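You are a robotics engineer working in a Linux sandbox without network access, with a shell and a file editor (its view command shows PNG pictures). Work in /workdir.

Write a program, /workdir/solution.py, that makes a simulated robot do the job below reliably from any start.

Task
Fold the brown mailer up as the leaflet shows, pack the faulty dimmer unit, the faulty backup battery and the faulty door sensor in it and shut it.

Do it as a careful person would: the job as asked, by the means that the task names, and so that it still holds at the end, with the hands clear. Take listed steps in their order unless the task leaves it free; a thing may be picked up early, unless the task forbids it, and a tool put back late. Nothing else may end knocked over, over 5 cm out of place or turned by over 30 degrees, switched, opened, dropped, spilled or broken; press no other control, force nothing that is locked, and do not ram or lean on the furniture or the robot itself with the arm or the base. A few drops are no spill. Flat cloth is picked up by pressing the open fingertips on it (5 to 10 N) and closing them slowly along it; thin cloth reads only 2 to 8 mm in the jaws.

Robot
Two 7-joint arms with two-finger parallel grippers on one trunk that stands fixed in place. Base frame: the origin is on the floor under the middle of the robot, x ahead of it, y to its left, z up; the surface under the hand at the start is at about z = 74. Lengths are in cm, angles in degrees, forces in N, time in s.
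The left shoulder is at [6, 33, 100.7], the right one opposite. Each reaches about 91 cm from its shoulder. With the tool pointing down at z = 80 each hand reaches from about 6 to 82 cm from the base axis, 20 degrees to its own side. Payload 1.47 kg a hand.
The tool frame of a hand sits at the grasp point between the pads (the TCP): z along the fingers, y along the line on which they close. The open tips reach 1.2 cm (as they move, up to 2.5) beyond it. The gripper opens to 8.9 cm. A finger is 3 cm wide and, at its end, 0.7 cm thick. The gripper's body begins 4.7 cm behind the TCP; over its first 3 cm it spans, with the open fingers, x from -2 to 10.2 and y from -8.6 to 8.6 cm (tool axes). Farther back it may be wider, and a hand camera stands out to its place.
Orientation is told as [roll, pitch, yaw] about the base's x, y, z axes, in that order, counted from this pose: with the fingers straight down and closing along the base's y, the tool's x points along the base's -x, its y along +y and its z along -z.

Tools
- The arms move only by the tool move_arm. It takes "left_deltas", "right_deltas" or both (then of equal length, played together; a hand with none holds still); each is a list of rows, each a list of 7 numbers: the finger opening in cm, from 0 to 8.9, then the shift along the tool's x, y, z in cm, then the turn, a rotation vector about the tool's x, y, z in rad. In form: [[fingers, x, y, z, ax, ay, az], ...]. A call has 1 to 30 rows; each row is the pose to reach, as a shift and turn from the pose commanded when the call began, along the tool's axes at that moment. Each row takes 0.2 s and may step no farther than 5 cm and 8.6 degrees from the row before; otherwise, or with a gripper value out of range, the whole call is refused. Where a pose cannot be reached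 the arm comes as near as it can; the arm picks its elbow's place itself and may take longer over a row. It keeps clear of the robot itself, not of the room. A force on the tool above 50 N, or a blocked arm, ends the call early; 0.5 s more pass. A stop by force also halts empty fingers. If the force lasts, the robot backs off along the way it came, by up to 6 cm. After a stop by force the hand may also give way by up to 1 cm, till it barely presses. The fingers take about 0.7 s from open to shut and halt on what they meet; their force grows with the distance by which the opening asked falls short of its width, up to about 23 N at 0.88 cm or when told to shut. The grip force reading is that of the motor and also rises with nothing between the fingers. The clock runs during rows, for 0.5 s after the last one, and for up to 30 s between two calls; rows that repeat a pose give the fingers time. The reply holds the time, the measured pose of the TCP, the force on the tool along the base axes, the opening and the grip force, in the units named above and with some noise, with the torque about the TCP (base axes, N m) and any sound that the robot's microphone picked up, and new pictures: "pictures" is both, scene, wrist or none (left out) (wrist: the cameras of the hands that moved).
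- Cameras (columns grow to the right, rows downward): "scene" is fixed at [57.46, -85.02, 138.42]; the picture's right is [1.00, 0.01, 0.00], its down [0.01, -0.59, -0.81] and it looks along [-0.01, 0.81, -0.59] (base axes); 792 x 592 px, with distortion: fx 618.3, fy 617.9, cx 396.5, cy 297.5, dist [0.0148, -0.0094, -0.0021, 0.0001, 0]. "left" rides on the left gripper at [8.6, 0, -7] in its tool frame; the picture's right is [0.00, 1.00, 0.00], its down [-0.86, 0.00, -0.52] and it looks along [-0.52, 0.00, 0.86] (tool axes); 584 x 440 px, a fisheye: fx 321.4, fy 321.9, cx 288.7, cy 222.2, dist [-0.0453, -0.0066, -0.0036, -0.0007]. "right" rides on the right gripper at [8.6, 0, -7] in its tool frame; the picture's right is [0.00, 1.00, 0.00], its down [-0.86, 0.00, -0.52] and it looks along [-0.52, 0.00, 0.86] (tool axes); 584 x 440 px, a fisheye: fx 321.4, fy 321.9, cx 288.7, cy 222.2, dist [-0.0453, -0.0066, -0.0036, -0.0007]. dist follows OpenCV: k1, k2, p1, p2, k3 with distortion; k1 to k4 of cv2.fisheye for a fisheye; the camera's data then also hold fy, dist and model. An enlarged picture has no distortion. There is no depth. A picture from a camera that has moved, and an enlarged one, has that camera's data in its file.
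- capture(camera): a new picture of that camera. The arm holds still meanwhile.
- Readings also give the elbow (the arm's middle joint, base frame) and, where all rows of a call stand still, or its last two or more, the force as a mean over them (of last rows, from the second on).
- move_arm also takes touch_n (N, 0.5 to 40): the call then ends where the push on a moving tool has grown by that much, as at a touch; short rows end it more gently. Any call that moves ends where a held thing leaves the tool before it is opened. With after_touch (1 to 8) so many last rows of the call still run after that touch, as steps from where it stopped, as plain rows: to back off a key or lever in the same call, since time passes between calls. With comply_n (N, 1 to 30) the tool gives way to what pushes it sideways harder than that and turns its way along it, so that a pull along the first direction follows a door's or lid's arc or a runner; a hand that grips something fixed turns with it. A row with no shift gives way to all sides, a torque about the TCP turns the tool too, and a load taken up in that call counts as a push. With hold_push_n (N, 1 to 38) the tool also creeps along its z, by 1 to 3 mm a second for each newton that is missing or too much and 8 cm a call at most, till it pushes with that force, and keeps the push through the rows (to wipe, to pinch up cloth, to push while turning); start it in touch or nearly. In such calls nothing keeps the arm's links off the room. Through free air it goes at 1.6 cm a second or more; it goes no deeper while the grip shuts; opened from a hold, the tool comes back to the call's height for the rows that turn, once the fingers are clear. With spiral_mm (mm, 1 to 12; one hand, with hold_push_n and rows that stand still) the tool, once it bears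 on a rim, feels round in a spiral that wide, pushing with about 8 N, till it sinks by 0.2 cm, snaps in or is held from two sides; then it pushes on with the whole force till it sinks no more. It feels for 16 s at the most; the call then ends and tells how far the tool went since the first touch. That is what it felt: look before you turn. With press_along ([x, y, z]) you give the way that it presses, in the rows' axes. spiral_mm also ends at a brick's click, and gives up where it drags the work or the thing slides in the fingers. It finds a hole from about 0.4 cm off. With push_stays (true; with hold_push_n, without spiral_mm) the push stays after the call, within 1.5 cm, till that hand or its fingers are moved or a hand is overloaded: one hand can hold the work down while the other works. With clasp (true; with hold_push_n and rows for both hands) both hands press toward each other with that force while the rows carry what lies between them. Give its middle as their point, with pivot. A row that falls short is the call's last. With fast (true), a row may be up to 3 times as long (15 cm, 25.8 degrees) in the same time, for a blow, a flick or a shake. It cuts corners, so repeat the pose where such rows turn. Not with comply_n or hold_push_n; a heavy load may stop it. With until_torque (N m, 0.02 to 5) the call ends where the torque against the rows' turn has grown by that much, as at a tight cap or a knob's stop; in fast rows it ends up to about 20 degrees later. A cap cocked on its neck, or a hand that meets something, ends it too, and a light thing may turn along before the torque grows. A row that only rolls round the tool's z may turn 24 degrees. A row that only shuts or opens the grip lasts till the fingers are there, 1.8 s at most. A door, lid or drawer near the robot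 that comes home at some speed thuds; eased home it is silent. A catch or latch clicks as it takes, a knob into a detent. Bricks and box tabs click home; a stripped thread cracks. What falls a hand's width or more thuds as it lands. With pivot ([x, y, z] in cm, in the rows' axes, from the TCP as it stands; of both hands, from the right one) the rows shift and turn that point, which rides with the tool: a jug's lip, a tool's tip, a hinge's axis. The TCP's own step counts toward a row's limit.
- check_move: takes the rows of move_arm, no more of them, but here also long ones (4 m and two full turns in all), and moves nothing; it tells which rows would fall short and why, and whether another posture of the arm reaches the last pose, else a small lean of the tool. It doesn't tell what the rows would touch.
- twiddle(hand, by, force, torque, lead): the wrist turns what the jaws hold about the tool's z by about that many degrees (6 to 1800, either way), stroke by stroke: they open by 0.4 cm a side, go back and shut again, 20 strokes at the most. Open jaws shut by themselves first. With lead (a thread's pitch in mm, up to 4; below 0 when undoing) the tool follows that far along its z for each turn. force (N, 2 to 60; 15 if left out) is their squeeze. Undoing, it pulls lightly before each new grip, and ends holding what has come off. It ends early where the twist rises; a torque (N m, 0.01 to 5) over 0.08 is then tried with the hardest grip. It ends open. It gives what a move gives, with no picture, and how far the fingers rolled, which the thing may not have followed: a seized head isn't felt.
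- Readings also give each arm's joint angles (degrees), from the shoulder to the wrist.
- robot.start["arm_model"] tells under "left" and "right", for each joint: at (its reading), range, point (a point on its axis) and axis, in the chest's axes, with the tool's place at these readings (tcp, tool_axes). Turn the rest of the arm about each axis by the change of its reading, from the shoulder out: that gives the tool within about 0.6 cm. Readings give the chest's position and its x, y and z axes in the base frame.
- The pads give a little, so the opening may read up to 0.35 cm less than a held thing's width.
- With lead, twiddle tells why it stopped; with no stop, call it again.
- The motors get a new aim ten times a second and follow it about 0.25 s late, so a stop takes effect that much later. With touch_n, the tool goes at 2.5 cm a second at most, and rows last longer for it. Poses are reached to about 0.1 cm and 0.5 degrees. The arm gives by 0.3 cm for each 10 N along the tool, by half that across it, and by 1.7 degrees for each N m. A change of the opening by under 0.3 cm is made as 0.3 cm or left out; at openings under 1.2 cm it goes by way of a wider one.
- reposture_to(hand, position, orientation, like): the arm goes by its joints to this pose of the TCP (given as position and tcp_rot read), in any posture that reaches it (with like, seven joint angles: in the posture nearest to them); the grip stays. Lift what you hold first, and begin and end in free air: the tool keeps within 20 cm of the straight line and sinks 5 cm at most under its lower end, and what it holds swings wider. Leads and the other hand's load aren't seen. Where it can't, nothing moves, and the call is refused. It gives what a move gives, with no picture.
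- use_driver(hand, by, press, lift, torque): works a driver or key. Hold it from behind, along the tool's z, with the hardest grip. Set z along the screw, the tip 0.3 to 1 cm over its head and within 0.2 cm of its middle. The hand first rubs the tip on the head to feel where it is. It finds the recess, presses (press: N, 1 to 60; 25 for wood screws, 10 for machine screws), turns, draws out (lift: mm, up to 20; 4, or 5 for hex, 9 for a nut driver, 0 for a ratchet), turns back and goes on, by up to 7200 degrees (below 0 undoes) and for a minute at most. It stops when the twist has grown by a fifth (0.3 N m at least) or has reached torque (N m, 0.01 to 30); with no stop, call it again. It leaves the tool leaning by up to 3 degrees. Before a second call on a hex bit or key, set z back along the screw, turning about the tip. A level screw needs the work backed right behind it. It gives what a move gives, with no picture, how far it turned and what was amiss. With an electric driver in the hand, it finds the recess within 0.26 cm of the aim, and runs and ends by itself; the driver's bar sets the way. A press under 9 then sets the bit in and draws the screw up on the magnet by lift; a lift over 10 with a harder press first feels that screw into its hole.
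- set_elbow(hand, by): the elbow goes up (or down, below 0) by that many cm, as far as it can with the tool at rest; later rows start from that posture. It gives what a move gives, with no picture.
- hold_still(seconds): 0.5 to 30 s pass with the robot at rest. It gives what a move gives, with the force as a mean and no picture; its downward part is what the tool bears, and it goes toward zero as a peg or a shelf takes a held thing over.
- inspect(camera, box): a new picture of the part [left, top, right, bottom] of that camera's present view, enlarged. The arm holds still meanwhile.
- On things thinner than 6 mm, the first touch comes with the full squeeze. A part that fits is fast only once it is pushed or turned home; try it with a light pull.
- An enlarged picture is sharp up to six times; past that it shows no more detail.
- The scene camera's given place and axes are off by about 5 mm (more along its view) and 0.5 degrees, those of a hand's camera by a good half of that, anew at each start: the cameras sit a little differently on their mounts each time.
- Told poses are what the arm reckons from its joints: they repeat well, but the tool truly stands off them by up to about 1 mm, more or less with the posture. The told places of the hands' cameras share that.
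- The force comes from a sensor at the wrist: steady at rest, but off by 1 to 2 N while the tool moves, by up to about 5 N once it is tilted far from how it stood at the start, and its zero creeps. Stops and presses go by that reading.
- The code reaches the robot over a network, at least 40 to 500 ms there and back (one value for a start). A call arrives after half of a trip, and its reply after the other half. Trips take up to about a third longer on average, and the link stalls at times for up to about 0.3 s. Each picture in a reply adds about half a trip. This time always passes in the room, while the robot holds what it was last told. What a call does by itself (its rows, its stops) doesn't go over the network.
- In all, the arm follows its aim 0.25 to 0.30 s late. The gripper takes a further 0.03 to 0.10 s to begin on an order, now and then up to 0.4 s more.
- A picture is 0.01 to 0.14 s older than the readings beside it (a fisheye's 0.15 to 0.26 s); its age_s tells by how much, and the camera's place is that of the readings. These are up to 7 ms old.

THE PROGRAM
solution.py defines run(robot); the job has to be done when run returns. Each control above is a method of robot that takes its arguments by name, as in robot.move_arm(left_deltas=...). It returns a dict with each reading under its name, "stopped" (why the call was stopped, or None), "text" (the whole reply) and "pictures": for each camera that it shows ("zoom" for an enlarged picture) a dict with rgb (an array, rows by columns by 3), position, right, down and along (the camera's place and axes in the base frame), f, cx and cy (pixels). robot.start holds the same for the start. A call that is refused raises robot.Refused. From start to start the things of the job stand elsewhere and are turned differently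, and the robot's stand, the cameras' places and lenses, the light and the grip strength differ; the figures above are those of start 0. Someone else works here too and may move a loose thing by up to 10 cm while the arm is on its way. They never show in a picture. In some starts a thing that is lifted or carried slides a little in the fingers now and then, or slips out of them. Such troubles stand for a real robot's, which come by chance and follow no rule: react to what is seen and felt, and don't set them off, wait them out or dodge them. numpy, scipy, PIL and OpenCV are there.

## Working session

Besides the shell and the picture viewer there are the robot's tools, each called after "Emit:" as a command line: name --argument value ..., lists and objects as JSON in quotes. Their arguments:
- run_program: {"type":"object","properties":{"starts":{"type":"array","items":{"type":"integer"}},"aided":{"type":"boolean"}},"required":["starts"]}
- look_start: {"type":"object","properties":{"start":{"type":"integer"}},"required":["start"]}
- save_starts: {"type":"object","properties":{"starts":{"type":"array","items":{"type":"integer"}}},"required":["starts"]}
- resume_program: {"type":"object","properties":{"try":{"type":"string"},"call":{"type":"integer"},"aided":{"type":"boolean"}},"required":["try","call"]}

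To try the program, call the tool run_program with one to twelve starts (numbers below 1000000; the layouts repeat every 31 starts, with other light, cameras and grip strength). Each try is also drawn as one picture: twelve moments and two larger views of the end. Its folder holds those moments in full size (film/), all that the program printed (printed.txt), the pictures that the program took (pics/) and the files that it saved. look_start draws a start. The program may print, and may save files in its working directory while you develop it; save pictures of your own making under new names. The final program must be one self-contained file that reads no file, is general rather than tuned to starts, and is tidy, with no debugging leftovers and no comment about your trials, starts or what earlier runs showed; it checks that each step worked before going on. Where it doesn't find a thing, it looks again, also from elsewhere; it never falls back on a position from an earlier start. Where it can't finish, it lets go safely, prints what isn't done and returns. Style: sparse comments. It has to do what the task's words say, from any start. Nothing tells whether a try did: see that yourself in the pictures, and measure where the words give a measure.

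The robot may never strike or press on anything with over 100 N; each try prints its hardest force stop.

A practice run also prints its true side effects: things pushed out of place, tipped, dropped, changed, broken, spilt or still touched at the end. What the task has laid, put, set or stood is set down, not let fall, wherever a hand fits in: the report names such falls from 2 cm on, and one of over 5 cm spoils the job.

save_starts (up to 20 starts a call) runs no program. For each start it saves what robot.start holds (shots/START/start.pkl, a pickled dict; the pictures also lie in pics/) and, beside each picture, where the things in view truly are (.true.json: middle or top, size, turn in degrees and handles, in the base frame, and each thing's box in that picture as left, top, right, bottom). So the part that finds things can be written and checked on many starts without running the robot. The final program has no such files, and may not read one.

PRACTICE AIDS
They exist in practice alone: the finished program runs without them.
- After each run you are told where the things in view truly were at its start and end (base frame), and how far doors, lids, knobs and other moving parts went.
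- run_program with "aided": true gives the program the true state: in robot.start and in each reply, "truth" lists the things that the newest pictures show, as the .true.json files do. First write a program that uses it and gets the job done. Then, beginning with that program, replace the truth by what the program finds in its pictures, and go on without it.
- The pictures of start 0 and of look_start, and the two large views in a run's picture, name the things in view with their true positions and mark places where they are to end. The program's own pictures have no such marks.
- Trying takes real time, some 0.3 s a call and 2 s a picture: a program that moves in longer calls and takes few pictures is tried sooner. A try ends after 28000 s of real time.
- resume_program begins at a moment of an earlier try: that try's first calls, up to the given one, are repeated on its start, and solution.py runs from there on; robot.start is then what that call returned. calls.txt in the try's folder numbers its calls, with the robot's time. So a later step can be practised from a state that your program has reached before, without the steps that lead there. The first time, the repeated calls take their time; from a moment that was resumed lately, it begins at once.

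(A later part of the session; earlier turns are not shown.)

```bash
cd /workdir; mkdir -p dev/v050 && cp dev/{lib,see,cell,s0,f1,f2,main}.py dev/v050/; for n in 0 1; do echo == $n; sed -n '/DONE nudge/,$p' runs/050_start$n/log.txt | cut -c1-150 | head -16; done; echo == 38; grep -E "^slide|look|slid|RETRY" runs/050_start38/log.txt | cut -c1-130 | head -24; grep -H "RETRY\|REFUSED\|left the tool" runs/050_start{3,12,13,14,20}/log.txt | cut -c9-150
```

```text
== 0
DONE nudge_back left 260 449.00
RETRY side_wall left it did not hold
   look[279] 53.7,-0.3,-89 err -0.1,-0.2,0.9 back=87/89 Lfe=92/89 Lo=0/90 Lt=0/73 Li=0/58 0.67
RETRY side_wall left it did not hold
   look[298] 53.7,-0.3,-89 err -0.1,-0.1,0.0 back=87/89 Lfe=92/88 Lo=0/52 Lt=0/55 Li=0/58 0.65
RETRY side_wall left it did not hold
   look[317] 53.7,-0.3,-89 err -0.1,-0.1,0.9 back=88/90 Lo=0/51 Lt=0/40 Li=0/60 0.65
FAILED side wall left: it did not hold
   T failed 53.8,-0.2,-90 front=89 back=90 Lfe=91 Lbe=88 Lo=51 Lt=40 Li=60 Rfe=91 Rbe=88
== 1
DONE nudge_back left 250 455.30
RETRY side_wall left it did not hold
   look[269] 53.8,-0.1,-90 err 0.0,-0.1,0.1 back=89/89 Lfe=92/89 Lo=0/90 Lt=0/69 Li=0/63 0.62
RETRY side_wall left it did not hold
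   look[288] 53.8,-0.0,-90 err 0.0,-0.0,0.0 back=91/91 Lfe=92/89 Lo=0/51 Lt=0/37 Li=0/65 0.62
RETRY side_wall left it did not hold
   look[308] 54.1,-0.7,-91 err 0.1,0.1,0.3 back=90/91 Lo=0/90 Lt=0/69 Li=0/108 0.64
FAILED side wall left: it did not hold
   T failed 54.0,-0.8,-91 front=89 back=91 Lfe=90 Lbe=90 Lo=90 Lt=69 Li=108 Rfe=93 Rbe=89
== 38
   look[81] 69.8,0.1,62 err 0.0,0.0,0.5 0.85
slide {'left': (7.95, 24.3), 'right': (-13.7, -7.35)} [(array([69.3, -4.4]), 62), (array([66., -7.]), -8)]
   look[88] 69.8,0.1,62 err -0.0,-0.0,0.5 0.90
[93] slid t=156 | L w8.93 | R F-1,-2,3 w8.87
   look[103] 65.3,-6.3,-4 err 0.1,0.0,0.3 0.83
slide {'left': (7.95, 24.3), 'right': (-13.7, -7.35)} [(array([65.5, -7. ]), -4), (array([65.9, -7. ]), -8)]
   look[110] 65.3,-6.3,-4 err 0.1,-0.0,0.3 0.85
[114] slid t=188 | L w8.93 | R e0.3 0d F-2,-2,5 w8.93
   look[124] 65.6,-6.7,-4 err 0.1,0.0,0.6 0.84
slide {'left': (7.95, 24.3), 'right': (-13.7, -7.35)} [(array([65.6, -7. ]), -4), (array([66. , -6.9]), -8)]
   look[131] 65.6,-6.7,-4 err 0.1,0.0,0.6 0.86
[135] slid t=226 | L w8.93 | R F-0,-2,3 w8.87
   look[145] 65.6,-6.5,-5 err 0.1,-0.0,-0.2 0.84
slide {'left': (7.95, 24.3), 'right': (-13.7, -7.35)} [(array([65.7, -7. ]), -5), (array([66.1, -6.9]), -9)]
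   look[152] 65.5,-6.6,-5 err 0.0,-0.1,-0.1 0.86
[156] slid t=264 | L w8.93 | R F-1,-2,4 w8.93
   look[166] 65.6,-6.5,-5 err 0.1,-0.0,-0.2 0.84
slide {'left': (7.95, 24.3), 'right': (-13.7, -7.35)} [(array([65.7, -7. ]), -5), (array([66.1, -6.9]), -9)]
   look[173] 65.6,-6.5,-5 err 0.1,-0.0,-0.2 0.86
[177] slid t=301 | L w8.93 | R F-0,-2,3 w8.93
   look[187] 65.7,-6.4,-5 err 0.1,-0.0,0.6 0.83
slide {'left': (7.95, 24.3), 'right': (-13.7, -7.35)} [(array([65.7, -7. ]), -5), (array([66.1, -6.9]), -9)]
   look[194] 65.6,-6.4,-5 err 0.0,-0.0,0.6 0.85
[198] slid t=338 | L w8.93 | R e0.3 0d w8.93
_start3/log.txt:     # 57 move_arm stopped in row 12 (right hand): the held thing left the tool; the commanded pose is now the measured one
_start3/log.txt:[57] put t=99 | R w0.00 STOP stopped in row 12 (right hand): the held thing left the tool; the commanded pose is now the measu
_start3/log.txt:     # 152 move_arm stopped in row 3 (left hand): the held thing left the tool; the commanded pose is now the measured one
_start3/log.txt:     # 325 move_arm stopped in row 13 (left hand): the held thing left the tool; the commanded pose is now the measured one
_start3/log.txt:RETRY pack battery it did not hold
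_start3/log.txt:     # 378 move_arm stopped in row 9 (right hand): the held thing left the tool; the commanded pose is now the measured one
_start3/log.txt:RETRY pack sensor it did not hold
_start12/log.txt:RETRY side_wall left it did not hold
_start12/log.txt:RETRY side_wall right it did not hold
_start13/log.txt:     # 27 move_arm stopped in row 8 (left hand): the held thing left the tool; the commanded pose is now the measured one
_start13/log.txt:[27] put t=46 | L w0.00 STOP stopped in row 8 (left hand): the held thing left the tool; the commanded pose is now the measur
_start13/log.txt:     # 129 move_arm stopped in row 3 (left hand): the held thing left the tool; the commanded pose is now the measured one
_start14/log.txt:     # 153 move_arm stopped in row 3 (left hand): the held thing left the tool; the commanded pose is now the measured one
_start20/log.txt:     # 130 move_arm stopped in row 3 (left hand): the held thing left the tool; the commanded pose is now the measured one
```

```bash
cd /workdir && for n in 0 1 12 3 13 14 20; do echo == $n; python3 - $n <<'E'
import sys,re
n=sys.argv[1]; log=open(f'runs/050_start{n}/log.txt').read()
rows=[l.split('|') for l in open(f'runs/050_start{n}/full.txt')]
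for h,key,i in (('l','DONE nudge_back left (\d+)',1),('r','DONE side_wall left (\d+)',2)):
    m=re.search(key,log)
    if not m: continue
    c=int(m.group(1)); sel=[r for r in rows if c<int(r[0].split()[0])<=c+15]
    k=next(j for j,r in enumerate(sel) if j>5 and float(re.search(r'w([\d.]+)',r[i]).group(1))<2.1 and float(r[i].split()[0].split(',')[2])<80)
    print(h,' ; '.join(r[0].split()[0]+' '+' '.join(r[i].split()[2:4]) for r in sel[k-2:k+3]), re.findall(r'# (\d+) move_arm heard: (.*)',log))
E
done 2>/dev/null; sed -n '/DONE nudge/,/DONE side_wall right/p' runs/050_start12/log.txt | cut -c1-140
```

```text
== 0
== 1
== 12
l 268 F-0,-1,1 w3.49 ; 269 F-0,-1,3 w2.72 ; 270 F-2,1,6 w2.01 ; 271 F0,0,-0 w4.23 ; 272 F1,0,-0 w8.87 [('271', 'click, click'), ('318', 'click, click')]
r 314 F-2,1,1 w3.49 ; 315 F-1,1,2 w2.69 ; 316 F-2,-1,6 w2.01 ; 317 F-1,-0,0 w4.17 ; 318 F-0,-0,0 w8.87 [('271', 'click, click'), ('318', 'click, click')]
== 3
l 280 F-0,-2,1 w3.52 ; 281 F-0,-4,2 w2.68 ; 282 F-2,2,7 w0.96 ; 283 F-1,-1,5 w0.92 ; 284 F-3,3,9 w1.16 [('284', 'click, click'), ('305', 'click, click')]
r 301 F0,2,1 w3.44 ; 302 F0,4,1 w2.64 ; 303 F-3,-5,8 w0.96 ; 304 F-2,-2,5 w0.92 ; 305 F-2,-5,8 w1.16 [('284', 'click, click'), ('305', 'click, click')]
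== 13
l 259 F-0,-2,1 w3.47 ; 260 F0,-2,2 w2.69 ; 261 F0,3,6 w0.96 ; 262 F-0,1,4 w0.91 ; 263 F-1,4,7 w1.15 [('263', 'click, click'), ('284', 'click, click')]
r 280 F-0,1,0 w3.39 ; 281 F0,2,2 w2.64 ; 282 F-3,-5,7 w0.96 ; 283 F-1,-1,5 w0.91 ; 284 F-2,-5,8 w1.15 [('263', 'click, click'), ('284', 'click, click')]
== 14
l 282 F0,-1,1 w3.45 ; 283 F0,-2,2 w2.69 ; 284 F1,2,4 w0.92 ; 285 F-0,-1,2 w0.92 ; 286 F0,2,7 w1.15 [('286', 'click, click'), ('306', 'click, click')]
r 303 F-0,0,1 w3.52 ; 304 F0,3,1 w2.65 ; 305 F-1,-5,6 w0.97 ; 306 F-3,-2,4 w0.97 ; 307 F-3,-4,7 w1.20 [('286', 'click, click'), ('306', 'click, click')]
== 20
l 259 F-1,-1,-0 w3.48 ; 260 F-1,-3,2 w2.65 ; 261 F-0,3,5 w0.92 ; 262 F-2,1,5 w0.92 ; 263 F-2,4,8 w1.16 [('263', 'click, click'), ('284', 'click, click')]
r 280 F-0,2,1 w3.48 ; 281 F0,1,4 w2.67 ; 282 F-0,-4,5 w0.97 ; 283 F-2,-3,6 w0.97 ; 284 F-2,-6,8 w1.19 [('263', 'click, click'), ('284', 'click, click')]
DONE nudge_back left 259 481.60
RETRY side_wall left it did not hold
     # 271 move_arm heard: click, click
   look[278] 55.9,-0.4,-91 err -0.2,-0.1,0.2 back=86/88 Lfe=94/90 Lbe=86/90 Lo=0/90 Lt=0/80 Li=0/99 0.64
[291] inward t=557 | L e0.3 2d F-0,5,5 w1.16 | R F-1,-5,-0 w0.27
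[294] inward t=562 | L e0.3 2d F-0,6,4 w1.24 | R e0.3 1d F-0,-6,-0 w0.27
[297] inward t=568 | L e0.3 2d F0,6,4 w1.33 | R e0.3 1d F0,-5,-1 w0.27
   look[305] 56.2,-0.3,-91 err -0.0,0.2,0.3 back=87/88 0.62
   shows Lo=45 Lt=45 Li=45 0.02 31179
   shows Lo=70 Lt=70 Li=70 0.06 18175
DONE side_wall left 305 576.80
RETRY side_wall right it did not hold
     # 318 move_arm heard: click, click
   look[324] 56.2,-0.2,-91 err -0.0,0.2,-0.2 back=87/89 Rfe=94/90 Rbe=87/89 Ro=0/90 Rt=0/80 Ri=0/99 0.49
[337] inward t=649 | L e0.3 0d F-0,4,6 w0.92 | R e0.3 2d F-2,-8,7 w1.16
[340] inward t=654 | L e0.3 0d F0,4,6 w0.92 | R e0.3 2d F-2,-8,7 w1.24
[343] inward t=660 | L e0.3 0d F0,4,6 w0.92 | R e0.4 2d F-2,-8,6 w1.33
   look[354] 56.1,-0.2,-92 err -0.2,-0.0,-0.6 back=88/90 lid=3/0 Li=100/96 0.68
   shows Ro=45 Rt=45 Ri=45 0.00 898
   shows Ro=70 Rt=70 Ri=70 0.0 39
DONE side_wall right 354 684.10
```

```bash
cd /workdir; ls; ls dev; wc -l dev/*.py; cat dev/b.sh
```

```text
dev
pics
runs
shots
solution.py
start0
v
b.sh
build.sh
cam.py
cell.py
chk.py
crop.py
dbg.py
dry.sh
ed.py
f1.py
f2.py
g.sh
geo.py
lg.sh
lgs.sh
lib.py
m0.py
main.py
mock.py
model.py
mont.py
old
orth.py
r.sh
s0.py
see.py
t.sh
tools.py
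v049
v050
x1.py
   25 dev/cam.py
  102 dev/cell.py
  143 dev/chk.py
   13 dev/crop.py
  133 dev/dbg.py
    6 dev/ed.py
  312 dev/f1.py
  161 dev/f2.py
  123 dev/geo.py
  221 dev/lib.py
    8 dev/m0.py
   30 dev/main.py
   57 dev/mock.py
   38 dev/model.py
   12 dev/mont.py
   17 dev/orth.py
  202 dev/s0.py
  270 dev/see.py
   63 dev/tools.py
   24 dev/x1.py
 1960 total
#!/bin/bash
cd /workdir; dev/build.sh lib.py see.py dbg.py cell.py s0.py f1.py f2.py ${1:-main.py}; python3 -m pyflakes solution.py 2>/dev/null || python3 -c "import ast;ast.parse(open('solution.py').read())"
```

```bash
cd /workdir; cat dev/lib.py
```

```text
import itertools
import re
import warnings

import numpy as np
import cv2
from scipy.spatial.transform import Rotation as Rot

warnings.filterwarnings('ignore', 'Gimbal lock')

TABLE = 74.0
CARD = 0.3
REACH = 70.5
JUT = 7.2
UP = np.array([0.0, 0.0, 1.0])
DOWN = np.diag([-1.0, 1.0, -1.0])
HANDS = ('left', 'right')
CAMERAS = ('scene', *HANDS)
SIDE = {'left': -1, 'right': 1}
OTHER = {'left': 'right', 'right': 'left'}


class Failed(Exception):
    pass


class Blocked(Failed):
    pass


def unit(v):
    v = np.asarray(v, float)
    return v / np.linalg.norm(v)


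def cs(deg):
    return np.cos(np.radians(deg)), np.sin(np.radians(deg))


def rot(axis, deg):
    return Rot.from_rotvec(unit(axis) * np.radians(deg)).as_matrix()


def rpy(r, p, y):
    return Rot.from_euler('xyz', [r, p, y], degrees=True).as_matrix() @ DOWN


def orient(z, x):
    z = unit(z)
    x = unit(np.asarray(x, float) - z * np.dot(x, z))
    return np.column_stack([x, np.cross(z, x), z])


def downward(h, spin):
    """Fingers down; the camera stands toward the robot at spin 0, toward the other hand at 90, outward at 270."""
    return orient(-UP, [-cs(spin)[0], SIDE[h] * cs(spin)[1], 0])


def wrap(deg, period=360):
    return (deg + period / 2) % period - period / 2


class Pose:
    def __init__(self, p, R, w):
        self.p, self.R, self.w = np.array(p, float), np.array(R, float), float(w)

    def moved(self, d):
        return Pose(self.p + d, self.R, self.w)

    def up(self, d):
        return self.moved(UP * d)

    def back(self, d):
        return self.moved(-self.R[:, 2] * d)

    def width(self, w):
        return Pose(self.p, self.R, w)

    def turned(self, about, axis, deg):
        Q = rot(axis, deg)
        return Pose(about + Q @ (self.p - about), Q @ self.R, self.w)


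def tip_length(w):
    return np.sqrt(5.5 ** 2 - (w / 2 - 0.9) ** 2) - 2.98


def tip_pose(X, R, w=0.0, x=0.0, y=0.0):
    """The pose that puts the point (x, y) of the fingertips' plane at X."""
    return Pose(np.asarray(X, float) - R @ [x, y, tip_length(w)], R, w)


def touching(X, R, n, w=0.0):
    """The pose that puts the fingertips' foremost point along n at X."""
    t = np.clip(8 * R.T @ n, -1, 1)
    return tip_pose(X, R, w, 1.5 * t[0], (w / 2 + 0.68) * t[1])


def blend(a, b, t):
    v = Rot.from_matrix(b.R @ a.R.T).as_rotvec()
    return Pose(a.p + (b.p - a.p) * t, Rot.from_rotvec(v * t).as_matrix() @ a.R, b.w)


class Arms:
    def __init__(self, robot):
        self.robot, self.last, self.clicks, self.middle = robot, robot.start, 0, 0.0
        self.cmd = {h: self.measured(h) for h in HANDS}

    def measured(self, h):
        return Pose(self.last[h + '_position'], rpy(*self.last[h + '_tcp_rot']), min(8.9, self.last[h + '_width']))

    def force(self, h):
        return np.array(self.last[h + '_force'])

    def go(self, paths, cm=4.0, deg=8.0, carrying=False, again=3, **options):
        """Move through absolute waypoints, given for one hand or for both. Gives the reason of an early stop."""
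        paths = {h: [p] if isinstance(p, Pose) else list(p) for h, p in paths.items()}
        rows, at, stop = {h: [] for h in paths}, dict(self.cmd), ''
        for i in range(max(map(len, paths.values()))):
            to = {h: p[min(i, len(p) - 1)] for h, p in paths.items()}
            need = max(max(np.linalg.norm(to[h].p - at[h].p) / cm,
                           np.degrees(Rot.from_matrix(to[h].R @ at[h].R.T).magnitude()) / deg) for h in paths)
            k = max(1, int(np.ceil(need - 0.02)))
            for h in paths:
                rows[h] += [blend(at[h], to[h], (j + 1) / k) for j in range(k)]
            at = to
        while any(rows.values()) and not stop:
            deltas = {}
            for h in paths:
                c = self.cmd[h]
                deltas[h + '_deltas'] = [[float(np.clip(q.w, 0, 8.9)), *(c.R.T @ (q.p - c.p)).tolist(),
                                          *Rot.from_matrix(c.R.T @ q.R).as_rotvec().tolist()] for q in rows[h][:30]]
            self.last = self.robot.move_arm(**deltas, **options)
            self.clicks += self.last['text'].count('click')
            stop = self.last['stopped'] or ''
            row = re.search(r'row (\d+)', stop)
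            done = int(row.group(1)) if row else 30
            for h in paths:
                self.cmd[h], rows[h] = rows[h][:done][-1], rows[h][done - bool(stop):]
                astray = 'out of reach' in self.last['text'] and np.linalg.norm(self.measured(h).p - self.cmd[h].p) > 2.5
                if stop or astray:
                    self.settle(h)
                if astray and not stop:
                    raise Blocked(f'the {h} hand cannot reach its place')
        if 'left the tool' in stop:
            return stop if carrying or not again else self.go(rows, cm, deg, again=again - 1, **options)
        if stop and 'as much as was asked' not in stop:
            raise Blocked(stop)
        return stop

    def wait(self, seconds):
        self.last = self.robot.hold_still(seconds=seconds)

    def settle(self, h):
        self.cmd[h] = self.measured(h).width(self.cmd[h].w)

    def posture(self, h, pose):
        """Go through free air to a pose, with the elbow up and the wrist unwound."""
        swing = Rot.align_vectors([-UP], [pose.R[:, 2]])[0]
        x = swing.apply(pose.R[:, 0])
        spin = (-SIDE[h] * np.degrees(np.arctan2(-x[1], -x[0])) + 30) % 360 - 30
        turn = np.degrees(np.arctan2(33 + SIDE[h] * pose.p[1], pose.p[0] - 6))
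        out = np.clip(60 - turn - spin, 0, 55)
        like = [turn - out, 10 + 0.6 * out, 1.2 * out, 120, -0.7 * out, 55, np.clip(turn + spin - 180, -150, 160)]
        angles = Rot.from_matrix(pose.R @ DOWN).as_euler('xyz', degrees=True)
        for shift in ((0, 0, 0), (0, -6 * SIDE[h], 5), (-8, -10 * SIDE[h], 10), (8, -12 * SIDE[h], 5)):
            try:
                self.last = self.robot.reposture_to(hand=h, position=(pose.p + shift).tolist(), orientation=angles.tolist(),
                                                    like=np.array(like).tolist())
            except self.robot.Refused:
                continue
            self.settle(h)
            return any(shift) and self.go({h: pose})
        raise Failed(f'the {h} arm finds no posture')

    def station(self, h):
        return np.array([52, self.middle - 34 * SIDE[h], TABLE + 25])

    def idle(self, h):
        return np.linalg.norm(self.cmd[h].p - self.station(h)) < 9

    def gate(self, h, pose):
        """The waypoint between a pose and the hand's station; it keeps the wrist clear of the robot's trunk."""
        x = np.clip(pose.p[0], max(43, 39 + 24.6 * pose.R[0, 2]), 70)
        return Pose([x, self.station(h)[1], max(pose.p[2], TABLE + 12)], pose.R, pose.w)

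    def aside(self, h, R=None, w=8.9):
        """Bring a hand to its own side, where it has room to turn; by default its camera then faces the mailer."""
        at = self.cmd[h]
        pose = Pose(self.station(h), rot([1, 0, 0], 15 * SIDE[h]) @ downward(h, 270) if R is None else R, w)
        if np.linalg.norm(at.p - pose.p) > 1 or abs(at.w - w) > 0.2:
            self.go({h: [self.gate(h, at), Pose(pose.p, at.R, w)]}, cm=4.8)
        if np.abs(at.R - pose.R).max() > 0.02:
            self.posture(h, pose)

    def enter(self, h, pose):
        self.aside(h, pose.R, pose.w)
        self.go({h: [self.gate(h, pose), pose]}, cm=4.8)

    def press(self, h, pose, newtons):
        """Bear down with about that force; pose is the touching pose."""
        self.go({h: [pose.up(1.0), pose.up(0.3), pose, pose.up(-0.3), pose.up(-0.3)]}, cm=2.5)
        for _ in range(6):
            missing = newtons - self.force(h)[2]
            if missing < 2.5:
                return
            self.go({h: [self.cmd[h].up(-min(missing / 30, 0.7))] * 2})
        raise Blocked('nothing bears the hand')


class Frame:
    def __init__(self, x, y, yaw):
        self.o, self.R, self.yaw = np.array([x, y, TABLE]), rot(UP, yaw), yaw
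        self.U, self.V = self.R[:, 0], self.R[:, 1]

    def at(self, u, v, z):
        return self.o + self.R @ [u, v, z]

    def hand(self, lean_u, lean_v, camera):
        """Orientation whose wrist leans toward +u and +v by these angles, with the camera toward that side."""
        return self.R @ orient(-unit([np.tan(np.radians(lean_u)), np.tan(np.radians(lean_v)), 1]), camera)
```

```bash
cd /workdir; cat dev/f1.py
```

```text
def both(part, angle):
    return {f'{h} {part}': angle for h in HANDS}


def lid_push(F, angle, r, u, yaw, pitch):
    """The right fingertips bear on the lid, r from the back wall's crease, when that wall stands at this angle."""
    c, s = cs(angle)
    n = UP * c - F.V * s
    R = orient((-F.U * cs(yaw)[0] - F.V * cs(yaw)[1]) * cs(pitch)[0] - UP * cs(pitch)[1], UP)
    return touching(F.at(u, 5.41, 0.15) + (F.V * c + UP * s) * r - n * 0.15, R, n)


def under_lid(F, u):
    return lid_push(F, 33, 11.5, u, 0, 7)


SWEEP = [(40, 11.5, 7.5, 3, 5), (50, 11.5, 7.5, 6, 5), (60, 11.5, 7.5, 10, 5), (75, 11.5, 7.5, 13, 5), (90, 11.5, 7.5, 15, 5),
         (105, 11, 7, 18, 10), (120, 10, 6.5, 20, 20), (132, 8.5, 5.5, 15, 35), (138, 7.2, 4.5, 10, 45), (141, 6.3, 4, 5, 50)]


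def raise_back(A):
    """Rock the blank over the table's edge, reach under the lid, and break the back wall's crease."""
    F = place_blank(A)
    note('PLACED', A.robot.n, A.last['time_s']) #dev
    R = F.hand(0, -30, [0, -1, 0])
    lever, base = (tip_pose(F.at(0, v, CARD), R, 8.9, 1.5, 0) for v in (-11.5, -1.5))
    A.enter('left', lever.up(10))
    A.enter('right', under_lid(F, 22).up(6))
    if np.linalg.norm(A.look().o - F.o) > 0.8:
        return False
    A.go({'left': lever.up(0.5), 'right': under_lid(F, 17)})
    A.go({'left': lever.up(-2.5)}, cm=0.4)
    A.go({'right': under_lid(F, 7.5)}, cm=2)
    A.go({'left': [lever.up(k) for k in (-2, -1.5, -1, -0.5, 0, 5)]}, cm=2)
    A.go({'left': [base.up(4), base.up(3), base.up(2)]})
    A.press('left', base, 16)
    A.go({'right': [lid_push(F, *k) for k in SWEEP[:6] + SWEEP[4::-1]]}, cm=1.8)
    A.go({'left': [base.up(2), base.up(10)]})
    A.aside('left')
    A.expect(8, {'back': 40})
    A.expect(3, {'lid': 0})
    A.look()
    if A.box['back'] > 28 and not A.shows({'back': 0}):
        return True
    A.box['back'] = 0
    return False


def overfold_back(A):
    """Hold a side flap down and fold the back wall so far that it springs back to upright."""
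    flap = lambda F: tip_pose(F.at(-18.5, 0, CARD), F.hand(-25, 0, [-1, 0, 0]), 8.9, 1.5, 0)
    A.enter('left', flap(A.frame).up(8))
    if A.idle('right'):
        A.enter('right', under_lid(A.frame, 22).up(6))
        A.go({'right': [under_lid(A.frame, u) for u in (17, 7.5)]}, cm=3)
    A.press('left', flap(A.look()), 30)
    show(A, 'flap held', 'left') #dev
    F = A.look()
    flat = lid_push(F, *SWEEP[-1]).up(-2.6)
    A.go({'right': [lid_push(F, *k) for k in SWEEP[1:]] + [flat.up(k) for k in (2, 1.5, 1, 0.5, 0)]}, cm=1.5)
    for _ in range(3):
        short = A.measured('right').p[2] - flat.p[2]
        if short > 0.1 and A.force('right')[2] < 32:
            A.go({'right': [A.cmd['right'].up(-min(short, 0.5))] * 3})
    A.wait(8)
    show(A, 'fold') #dev
    A.go({'right': [lid_push(F, *k) for k in SWEEP[:2:-1]] + [lid_push(F, 75, 11.5, 18, 5, 0)]}, cm=1.8)
    A.go({'left': A.cmd['left'].up(8)})
    A.aside('right')
    A.expect(6, {'back': 96})
    A.expect(20, both('back ear', -41))
    A.look()
    return A.box['back'] > 91


def wall_grip(F, h, angle=90, w=0.0, over=3.8):
    """The front wall's edge, raised to that angle, lies on the front finger's pad."""
    s, lean = SIDE[h], min(28, 90 - angle)
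    R = rot(F.U, lean) @ F.hand(20 * s * (1 - lean / 28), 0, [s, 0, 0])
    edge = F.at(6.2 * s, -5.41 - 7.2 * cs(angle)[0], 0.15 + 7.2 * cs(angle)[1])
    inward = rot(F.U, lean) @ F.V
    return tip_pose(edge + inward * (w / 2 - 0.15 * min(w, 1)), R, w).back(-over)


def raise_front(A):
    """The right hand holds the base down; the left lifts the jutting front wall and keeps hold of it."""
    F = A.frame
    base = tip_pose(F.at(4, -0.5, CARD), F.hand(30, 0, [1, 0, 0]), 0.0, 1.5, 0)
    A.enter('right', base.back(9).moved(-F.V * 5))
    A.go({'right': [base.back(6).moved(-F.V * 2), base.back(3)]})
    A.press('right', base, 20)
    show(A, 'base held', 'right') #dev
    F = A.look()
    start = wall_grip(F, 'left', 0, 8.9, 2.4).moved(-F.V * 2.6)
    A.enter('left', start.up(9))
    way = [wall_grip(F, 'left', a, 8.9 - max(0, a - 30) / 12, 2.4 + max(0, a - 50) / 28) for a in range(0, 91, 6)]
    A.go({'left': [start, start.moved(F.V * 1.8)] + way}, cm=2)
    A.go({'left': [wall_grip(F, 'left', 90, w) for w in (3, 2, 1, 0, 0, 0)]})
    A.go({'right': [base.up(1), base.back(10)]})
    show(A, 'free', 'left') #dev
    A.aside('right')
    if not grips(A, 'left', CARD):
        return False
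    A.hold('left')
    A.expect(3, {'front': 90})
    A.look()
    return True


def grips(A, h, thickness):
    return 0.5 * thickness < A.measured(h).w < thickness + 0.35


def let_go(A, h, w=4.0):
    at = A.cmd[h].width(w)
    A.holder = None if A.holder == h else A.holder
    A.go({h: [at, at, at, at.back(8)]}, cm=3)
    A.aside(h)


def bring(A, y=0.0):
    """The holding hand slides the box to where both hands can work on it."""
    F, x = A.frame, np.clip(A.edge[0] + 11, 54, 60)
    if np.hypot(x - F.o[0], y - F.o[1]) > 2 or abs(wrap(F.yaw + 90)) > 5:
        A.go({A.holder: A.cmd[A.holder].turned(F.o, UP, -90 - F.yaw).moved([x - F.o[0], y - F.o[1], 0])}, cm=1, deg=3)
        A.box.update(x=x, y=y, yaw=-90)
        A.hold(A.holder)
        A.look()


def hold_front(A, h):
    """Take the front wall over from the other hand, or catch it where it has sprung back to."""
    if A.holder and not grips(A, A.holder, CARD):
        let_go(A, A.holder)
    if A.holder == h:
        return True
    if not A.holder:
        A.expect(15, {'front': 65})
        A.look()
    F, angle = A.frame, 90 if A.holder else np.clip(A.box['front'], 50, 90)
    wide = wall_grip(F, h, angle, 0.0).width(3.0 if A.holder else 6.0)
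    A.enter(h, wide.back(7))
    A.go({h: [wide] + [wide.width(0)] * 5}, cm=2)
    show(A, 'on wall') #dev
    if not grips(A, h, CARD):
        return False
    let_go(A, A.holder) if A.holder else A.go({h: [wall_grip(F, h, a) for a in np.linspace(angle, 90, 8)]})
    A.hold(h)
    A.expect(3, {'front': 90})
    A.look()
    return True


def ears(A, h):
    """Fold both ears of one side well past square."""
    insist(A, hold_front, OTHER[h])
    bring(A)
    F, s = A.frame, SIDE[h]

    def finger(u, v, z, lean, toward, spin):
        heading = lambda deg: F.U * s * cs(deg)[0] - F.V * cs(deg)[1]
        return tip_pose(F.at(u * s, v, z), orient(-heading(toward) * cs(lean)[1] - UP * cs(lean)[0], heading(spin)))
    back = [finger(*k) for k in (
        (11.0, 13.0, 2.6, 45, 0, 0), (11.0, 9.5, 2.6, 45, 0, 0), (12.2, 7.6, 2.6, 45, 0, 0), (12.5, 6.0, 2.6, 45, 15, 20),
        (12.3, 4.5, 2.6, 40, 30, 45), (11.7, 3.4, 2.6, 32, 45, 65), (10.7, 2.6, 2.6, 26, 60, 78), (9.5, 2.0, 2.6, 23, 70, 78),
        (8.2, 1.8, 2.4, 23, 75, 78), (6.9, 2.0, 2.2, 23, 78, 78), (5.8, 2.6, 2.2, 23, 78, 78))]
    front = [finger(*k, 15, 0, 0) for k in (
        (16.8, 0, 3.2), (16.8, -8.6, 3.2), (12.2, -8.6, 3.2), (12.4, -6.0, 3.2), (12.2, -4.3, 3.2), (11.6, -3.2, 3.2),
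        (10.6, -2.5, 3.2), (9.4, -2.2, 3.4), (8.2, -2.1, 3.8), (6.9, -2.3, 4.3), (5.7, -2.9, 4.6))]
    A.enter(h, back[0].moved(F.U * s * 10 + UP * 3))
    for way in (back, front):
        A.go({h: way}, cm=3)
        A.wait(3)
        A.go({h: way[:5:-1] + [way[6].moved(F.U * s * 3)]})
    A.go({h: front[0].up(3)})
    A.expect(4, {f'{h} front ear': 92, f'{h} back ear': 87, 'back': 85})
    A.look()
    folded = not any([A.shows({f'{h} {part}': angle}) for part, angle in (('front ear', 0), ('back ear', 0), ('back ear', -40))])
    A.aside(h)
    return folded


def nudge_back(A, h):
    """Press the back wall upright again, so that a side wall fits between it and the front wall."""
    F, s = A.look(), SIDE[h]
    if A.box['back'] > 85.5:
        return True
    at = lambda u, v: tip_pose(F.at(u * s, v, 13.0), F.hand(45 * s, 0, [s, 0, 0]))
    A.enter(h, at(21, 11.5))
    A.go({h: at(12, 11.5)})
    A.go({h: at(12, 7.55)}, cm=1.0)
    A.wait(2)
    A.go({h: [at(12, 9), at(21, 9)]})
    A.aside(h)
    A.expect(4, {'back': 88})
    A.look()
    return A.box['back'] > 84


def side_wall(A, h):
    """Tip the box so that a finger gets under the side flap, roll that over the ears, and rock its tabs into their slots."""
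    s, other = SIDE[h], OTHER[h]
    insist(A, *((hold_side, other) if A.box.get(f'{other} outer') else (hold_front, other)))
    F, clicks = A.frame, A.clicks

    def finger(a, z, lean, w, y):
        """The leading finger's point y from its pad (toward its back) goes to (a, z)."""
        R = F.hand(lean * s, 0, [0, -1, 0])
        inward = -np.sign(R[:, 1] @ F.U * s)
        return tip_pose(F.at(a * s, -1.6, z), R, w, 0, inward * (w / 2 + y))

    def lift(angle, rise=0.0):
        c, k = cs(angle)
        lean, w = 35 - 10 * angle / 90, np.clip((angle - 30) / 6, 0, 8.9)
        if angle < 60:
            return finger(8.83 + 15.2 * c, 15.2 * k + rise, lean, w, 1.3).back(-2.4)
        return finger(8.98 + 12.9 * c, 12.9 * k, lean, w, 0.7)

    def roll(angle):
        c, k = cs(angle)
        lean = min(30, (180 - angle) / 2)
        w = min(8.9, 2 * 5.3 * cs((180 - angle) / 2)[1] + 1.6)
        return finger(8.83 - 0.85 * angle / 180 - 5.3 * k, 7.45 + 0.3 * k + 5.3 * c, lean, w, 0.7 * (angle < 90))
    tilted = lambda deg: A.rest.turned(F.at(-8.83 * s, 0, 0), F.V, -s * deg)
    A.enter(h, lift(0, 3.2).moved(F.U * s * 2.5 + UP * 6))
    A.go({other: tilted(6), h: lift(0, 3.2).moved(F.U * s * 2.5)}, cm=2, deg=2)
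    A.go({h: [lift(0, 3.2), lift(15), lift(20), lift(25), lift(30)], other: [tilted(k) for k in (6, 6, 4, 2, 0)]}, cm=1)
    A.go({h: [lift(a) for a in range(35, 91, 5)]})
    A.go({h: [roll(a) for a in range(10, 91, 10)]})
    A.go({h: [roll(a) for a in range(100, 151, 10)]})
    pinch = tip_pose(F.at(8.485 * s, -1.6, 1.8), F.hand(0, 0, [0, -1, 0]), 0.0)
    rocked = lambda deg, w=0: pinch.turned(F.at(8.485 * s, 0, 1.8), F.V, s * deg).width(w)
    A.go({h: [roll(155), roll(160)]})
    A.go({h: [tip_pose(F.at(7.6 * s, -1.6, 1.8), pinch.R, 3.0), tip_pose(F.at(7.8 * s, -1.6, 1.8), pinch.R, 2.4)]})
    A.go({h: [pinch.moved(-F.U * s * 0.3)] * 4})
    if not grips(A, h, 3.3 * CARD):
        return False
    for more in (1.0, 1.2, 1.4):
        A.go({h: [rocked(k * more) for k in (2, 4, 6, 8, 8, 6, 3, 0, 0)]})
        A.go({h: [rocked(k * more).up(-0.3) for k in (-2, -4, -6, -6)]})
        show(A, 'inward') #dev
        A.go({h: [pinch.up(-0.3)] * 2})
        if A.clicks - clicks >= 2:
            break
    A.box.update({f'{h} outer': 90, f'{h} top': 80, f'{h} inner': 100, f'{h} front ear': 90, f'{h} back ear': 90})
    for part in ('front ear', 'back ear'):
        A.loose.pop(f'{h} {part}', None)
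    let_go(A, other)
    A.hold(h)
    if A.box.get(f'{other} outer'):
        let_go(A, h)
    A.look()
    if any(A.shows({f'{h} outer': a, f'{h} top': a, f'{h} inner': a}) for a in (45, 70)):
        raise Failed(f'the {h} side wall has not latched')
    return True


def hold_side(A, h):
    """Steady the box by one of its side walls."""
    if A.holder and not grips(A, A.holder, 3.3 * CARD):
        let_go(A, A.holder)
        A.look()
    if A.holder == h:
        return True
    F, s = A.frame, SIDE[h]
    wide = tip_pose(F.at(8.5 * s, -1.3, 4.2), F.hand(0, -24, [0, -1, 0]), 1.0).width(3.2)
    A.enter(h, wide.back(7))
    if A.go({h: wide}, cm=0.5, touch_n=10):
        return False
    A.go({h: [wide.width(0)] * 4})
    show(A, 'side held', h) #dev
    if not grips(A, h, 3.3 * CARD):
        return False
    if A.holder:
        let_go(A, A.holder, 3.2)
    A.hold(h)
    A.look()
    return True


def withdraw(A, h):
    """Set down what the hand still carries, let go, and take the hand clear."""
    if A.cmd[h].w == 0 and 3.5 < A.measured(h).w < 5:
        A.go({h: A.cmd[h].up(TABLE + 2 - A.cmd[h].p[2])}, cm=0.5, touch_n=4, carrying=True)
    if not A.idle(h):
        let_go(A, h, min(8.9, A.measured(h).w + 2.2))


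def describe(step, *arguments):
    return ' '.join([step.__name__.replace('_', ' '), *arguments])


def insist(A, step, *arguments):
    """Do a step till its own check holds; between tries the free hands withdraw and the box is looked at again."""
    trouble = 'it did not hold'
    for _ in range(3):
        try:
            if step(A, *arguments):
                return
        except Blocked as block:
            trouble = block
        note('RETRY', step.__name__, *arguments, trouble) #dev
        for h in HANDS:
            if h != A.holder:
                withdraw(A, h)
                A.aside(h)
        if A.holder:
            A.go({A.holder: A.rest})
        A.look()
    raise Failed(f'{describe(step, *arguments)}: {trouble}')
```

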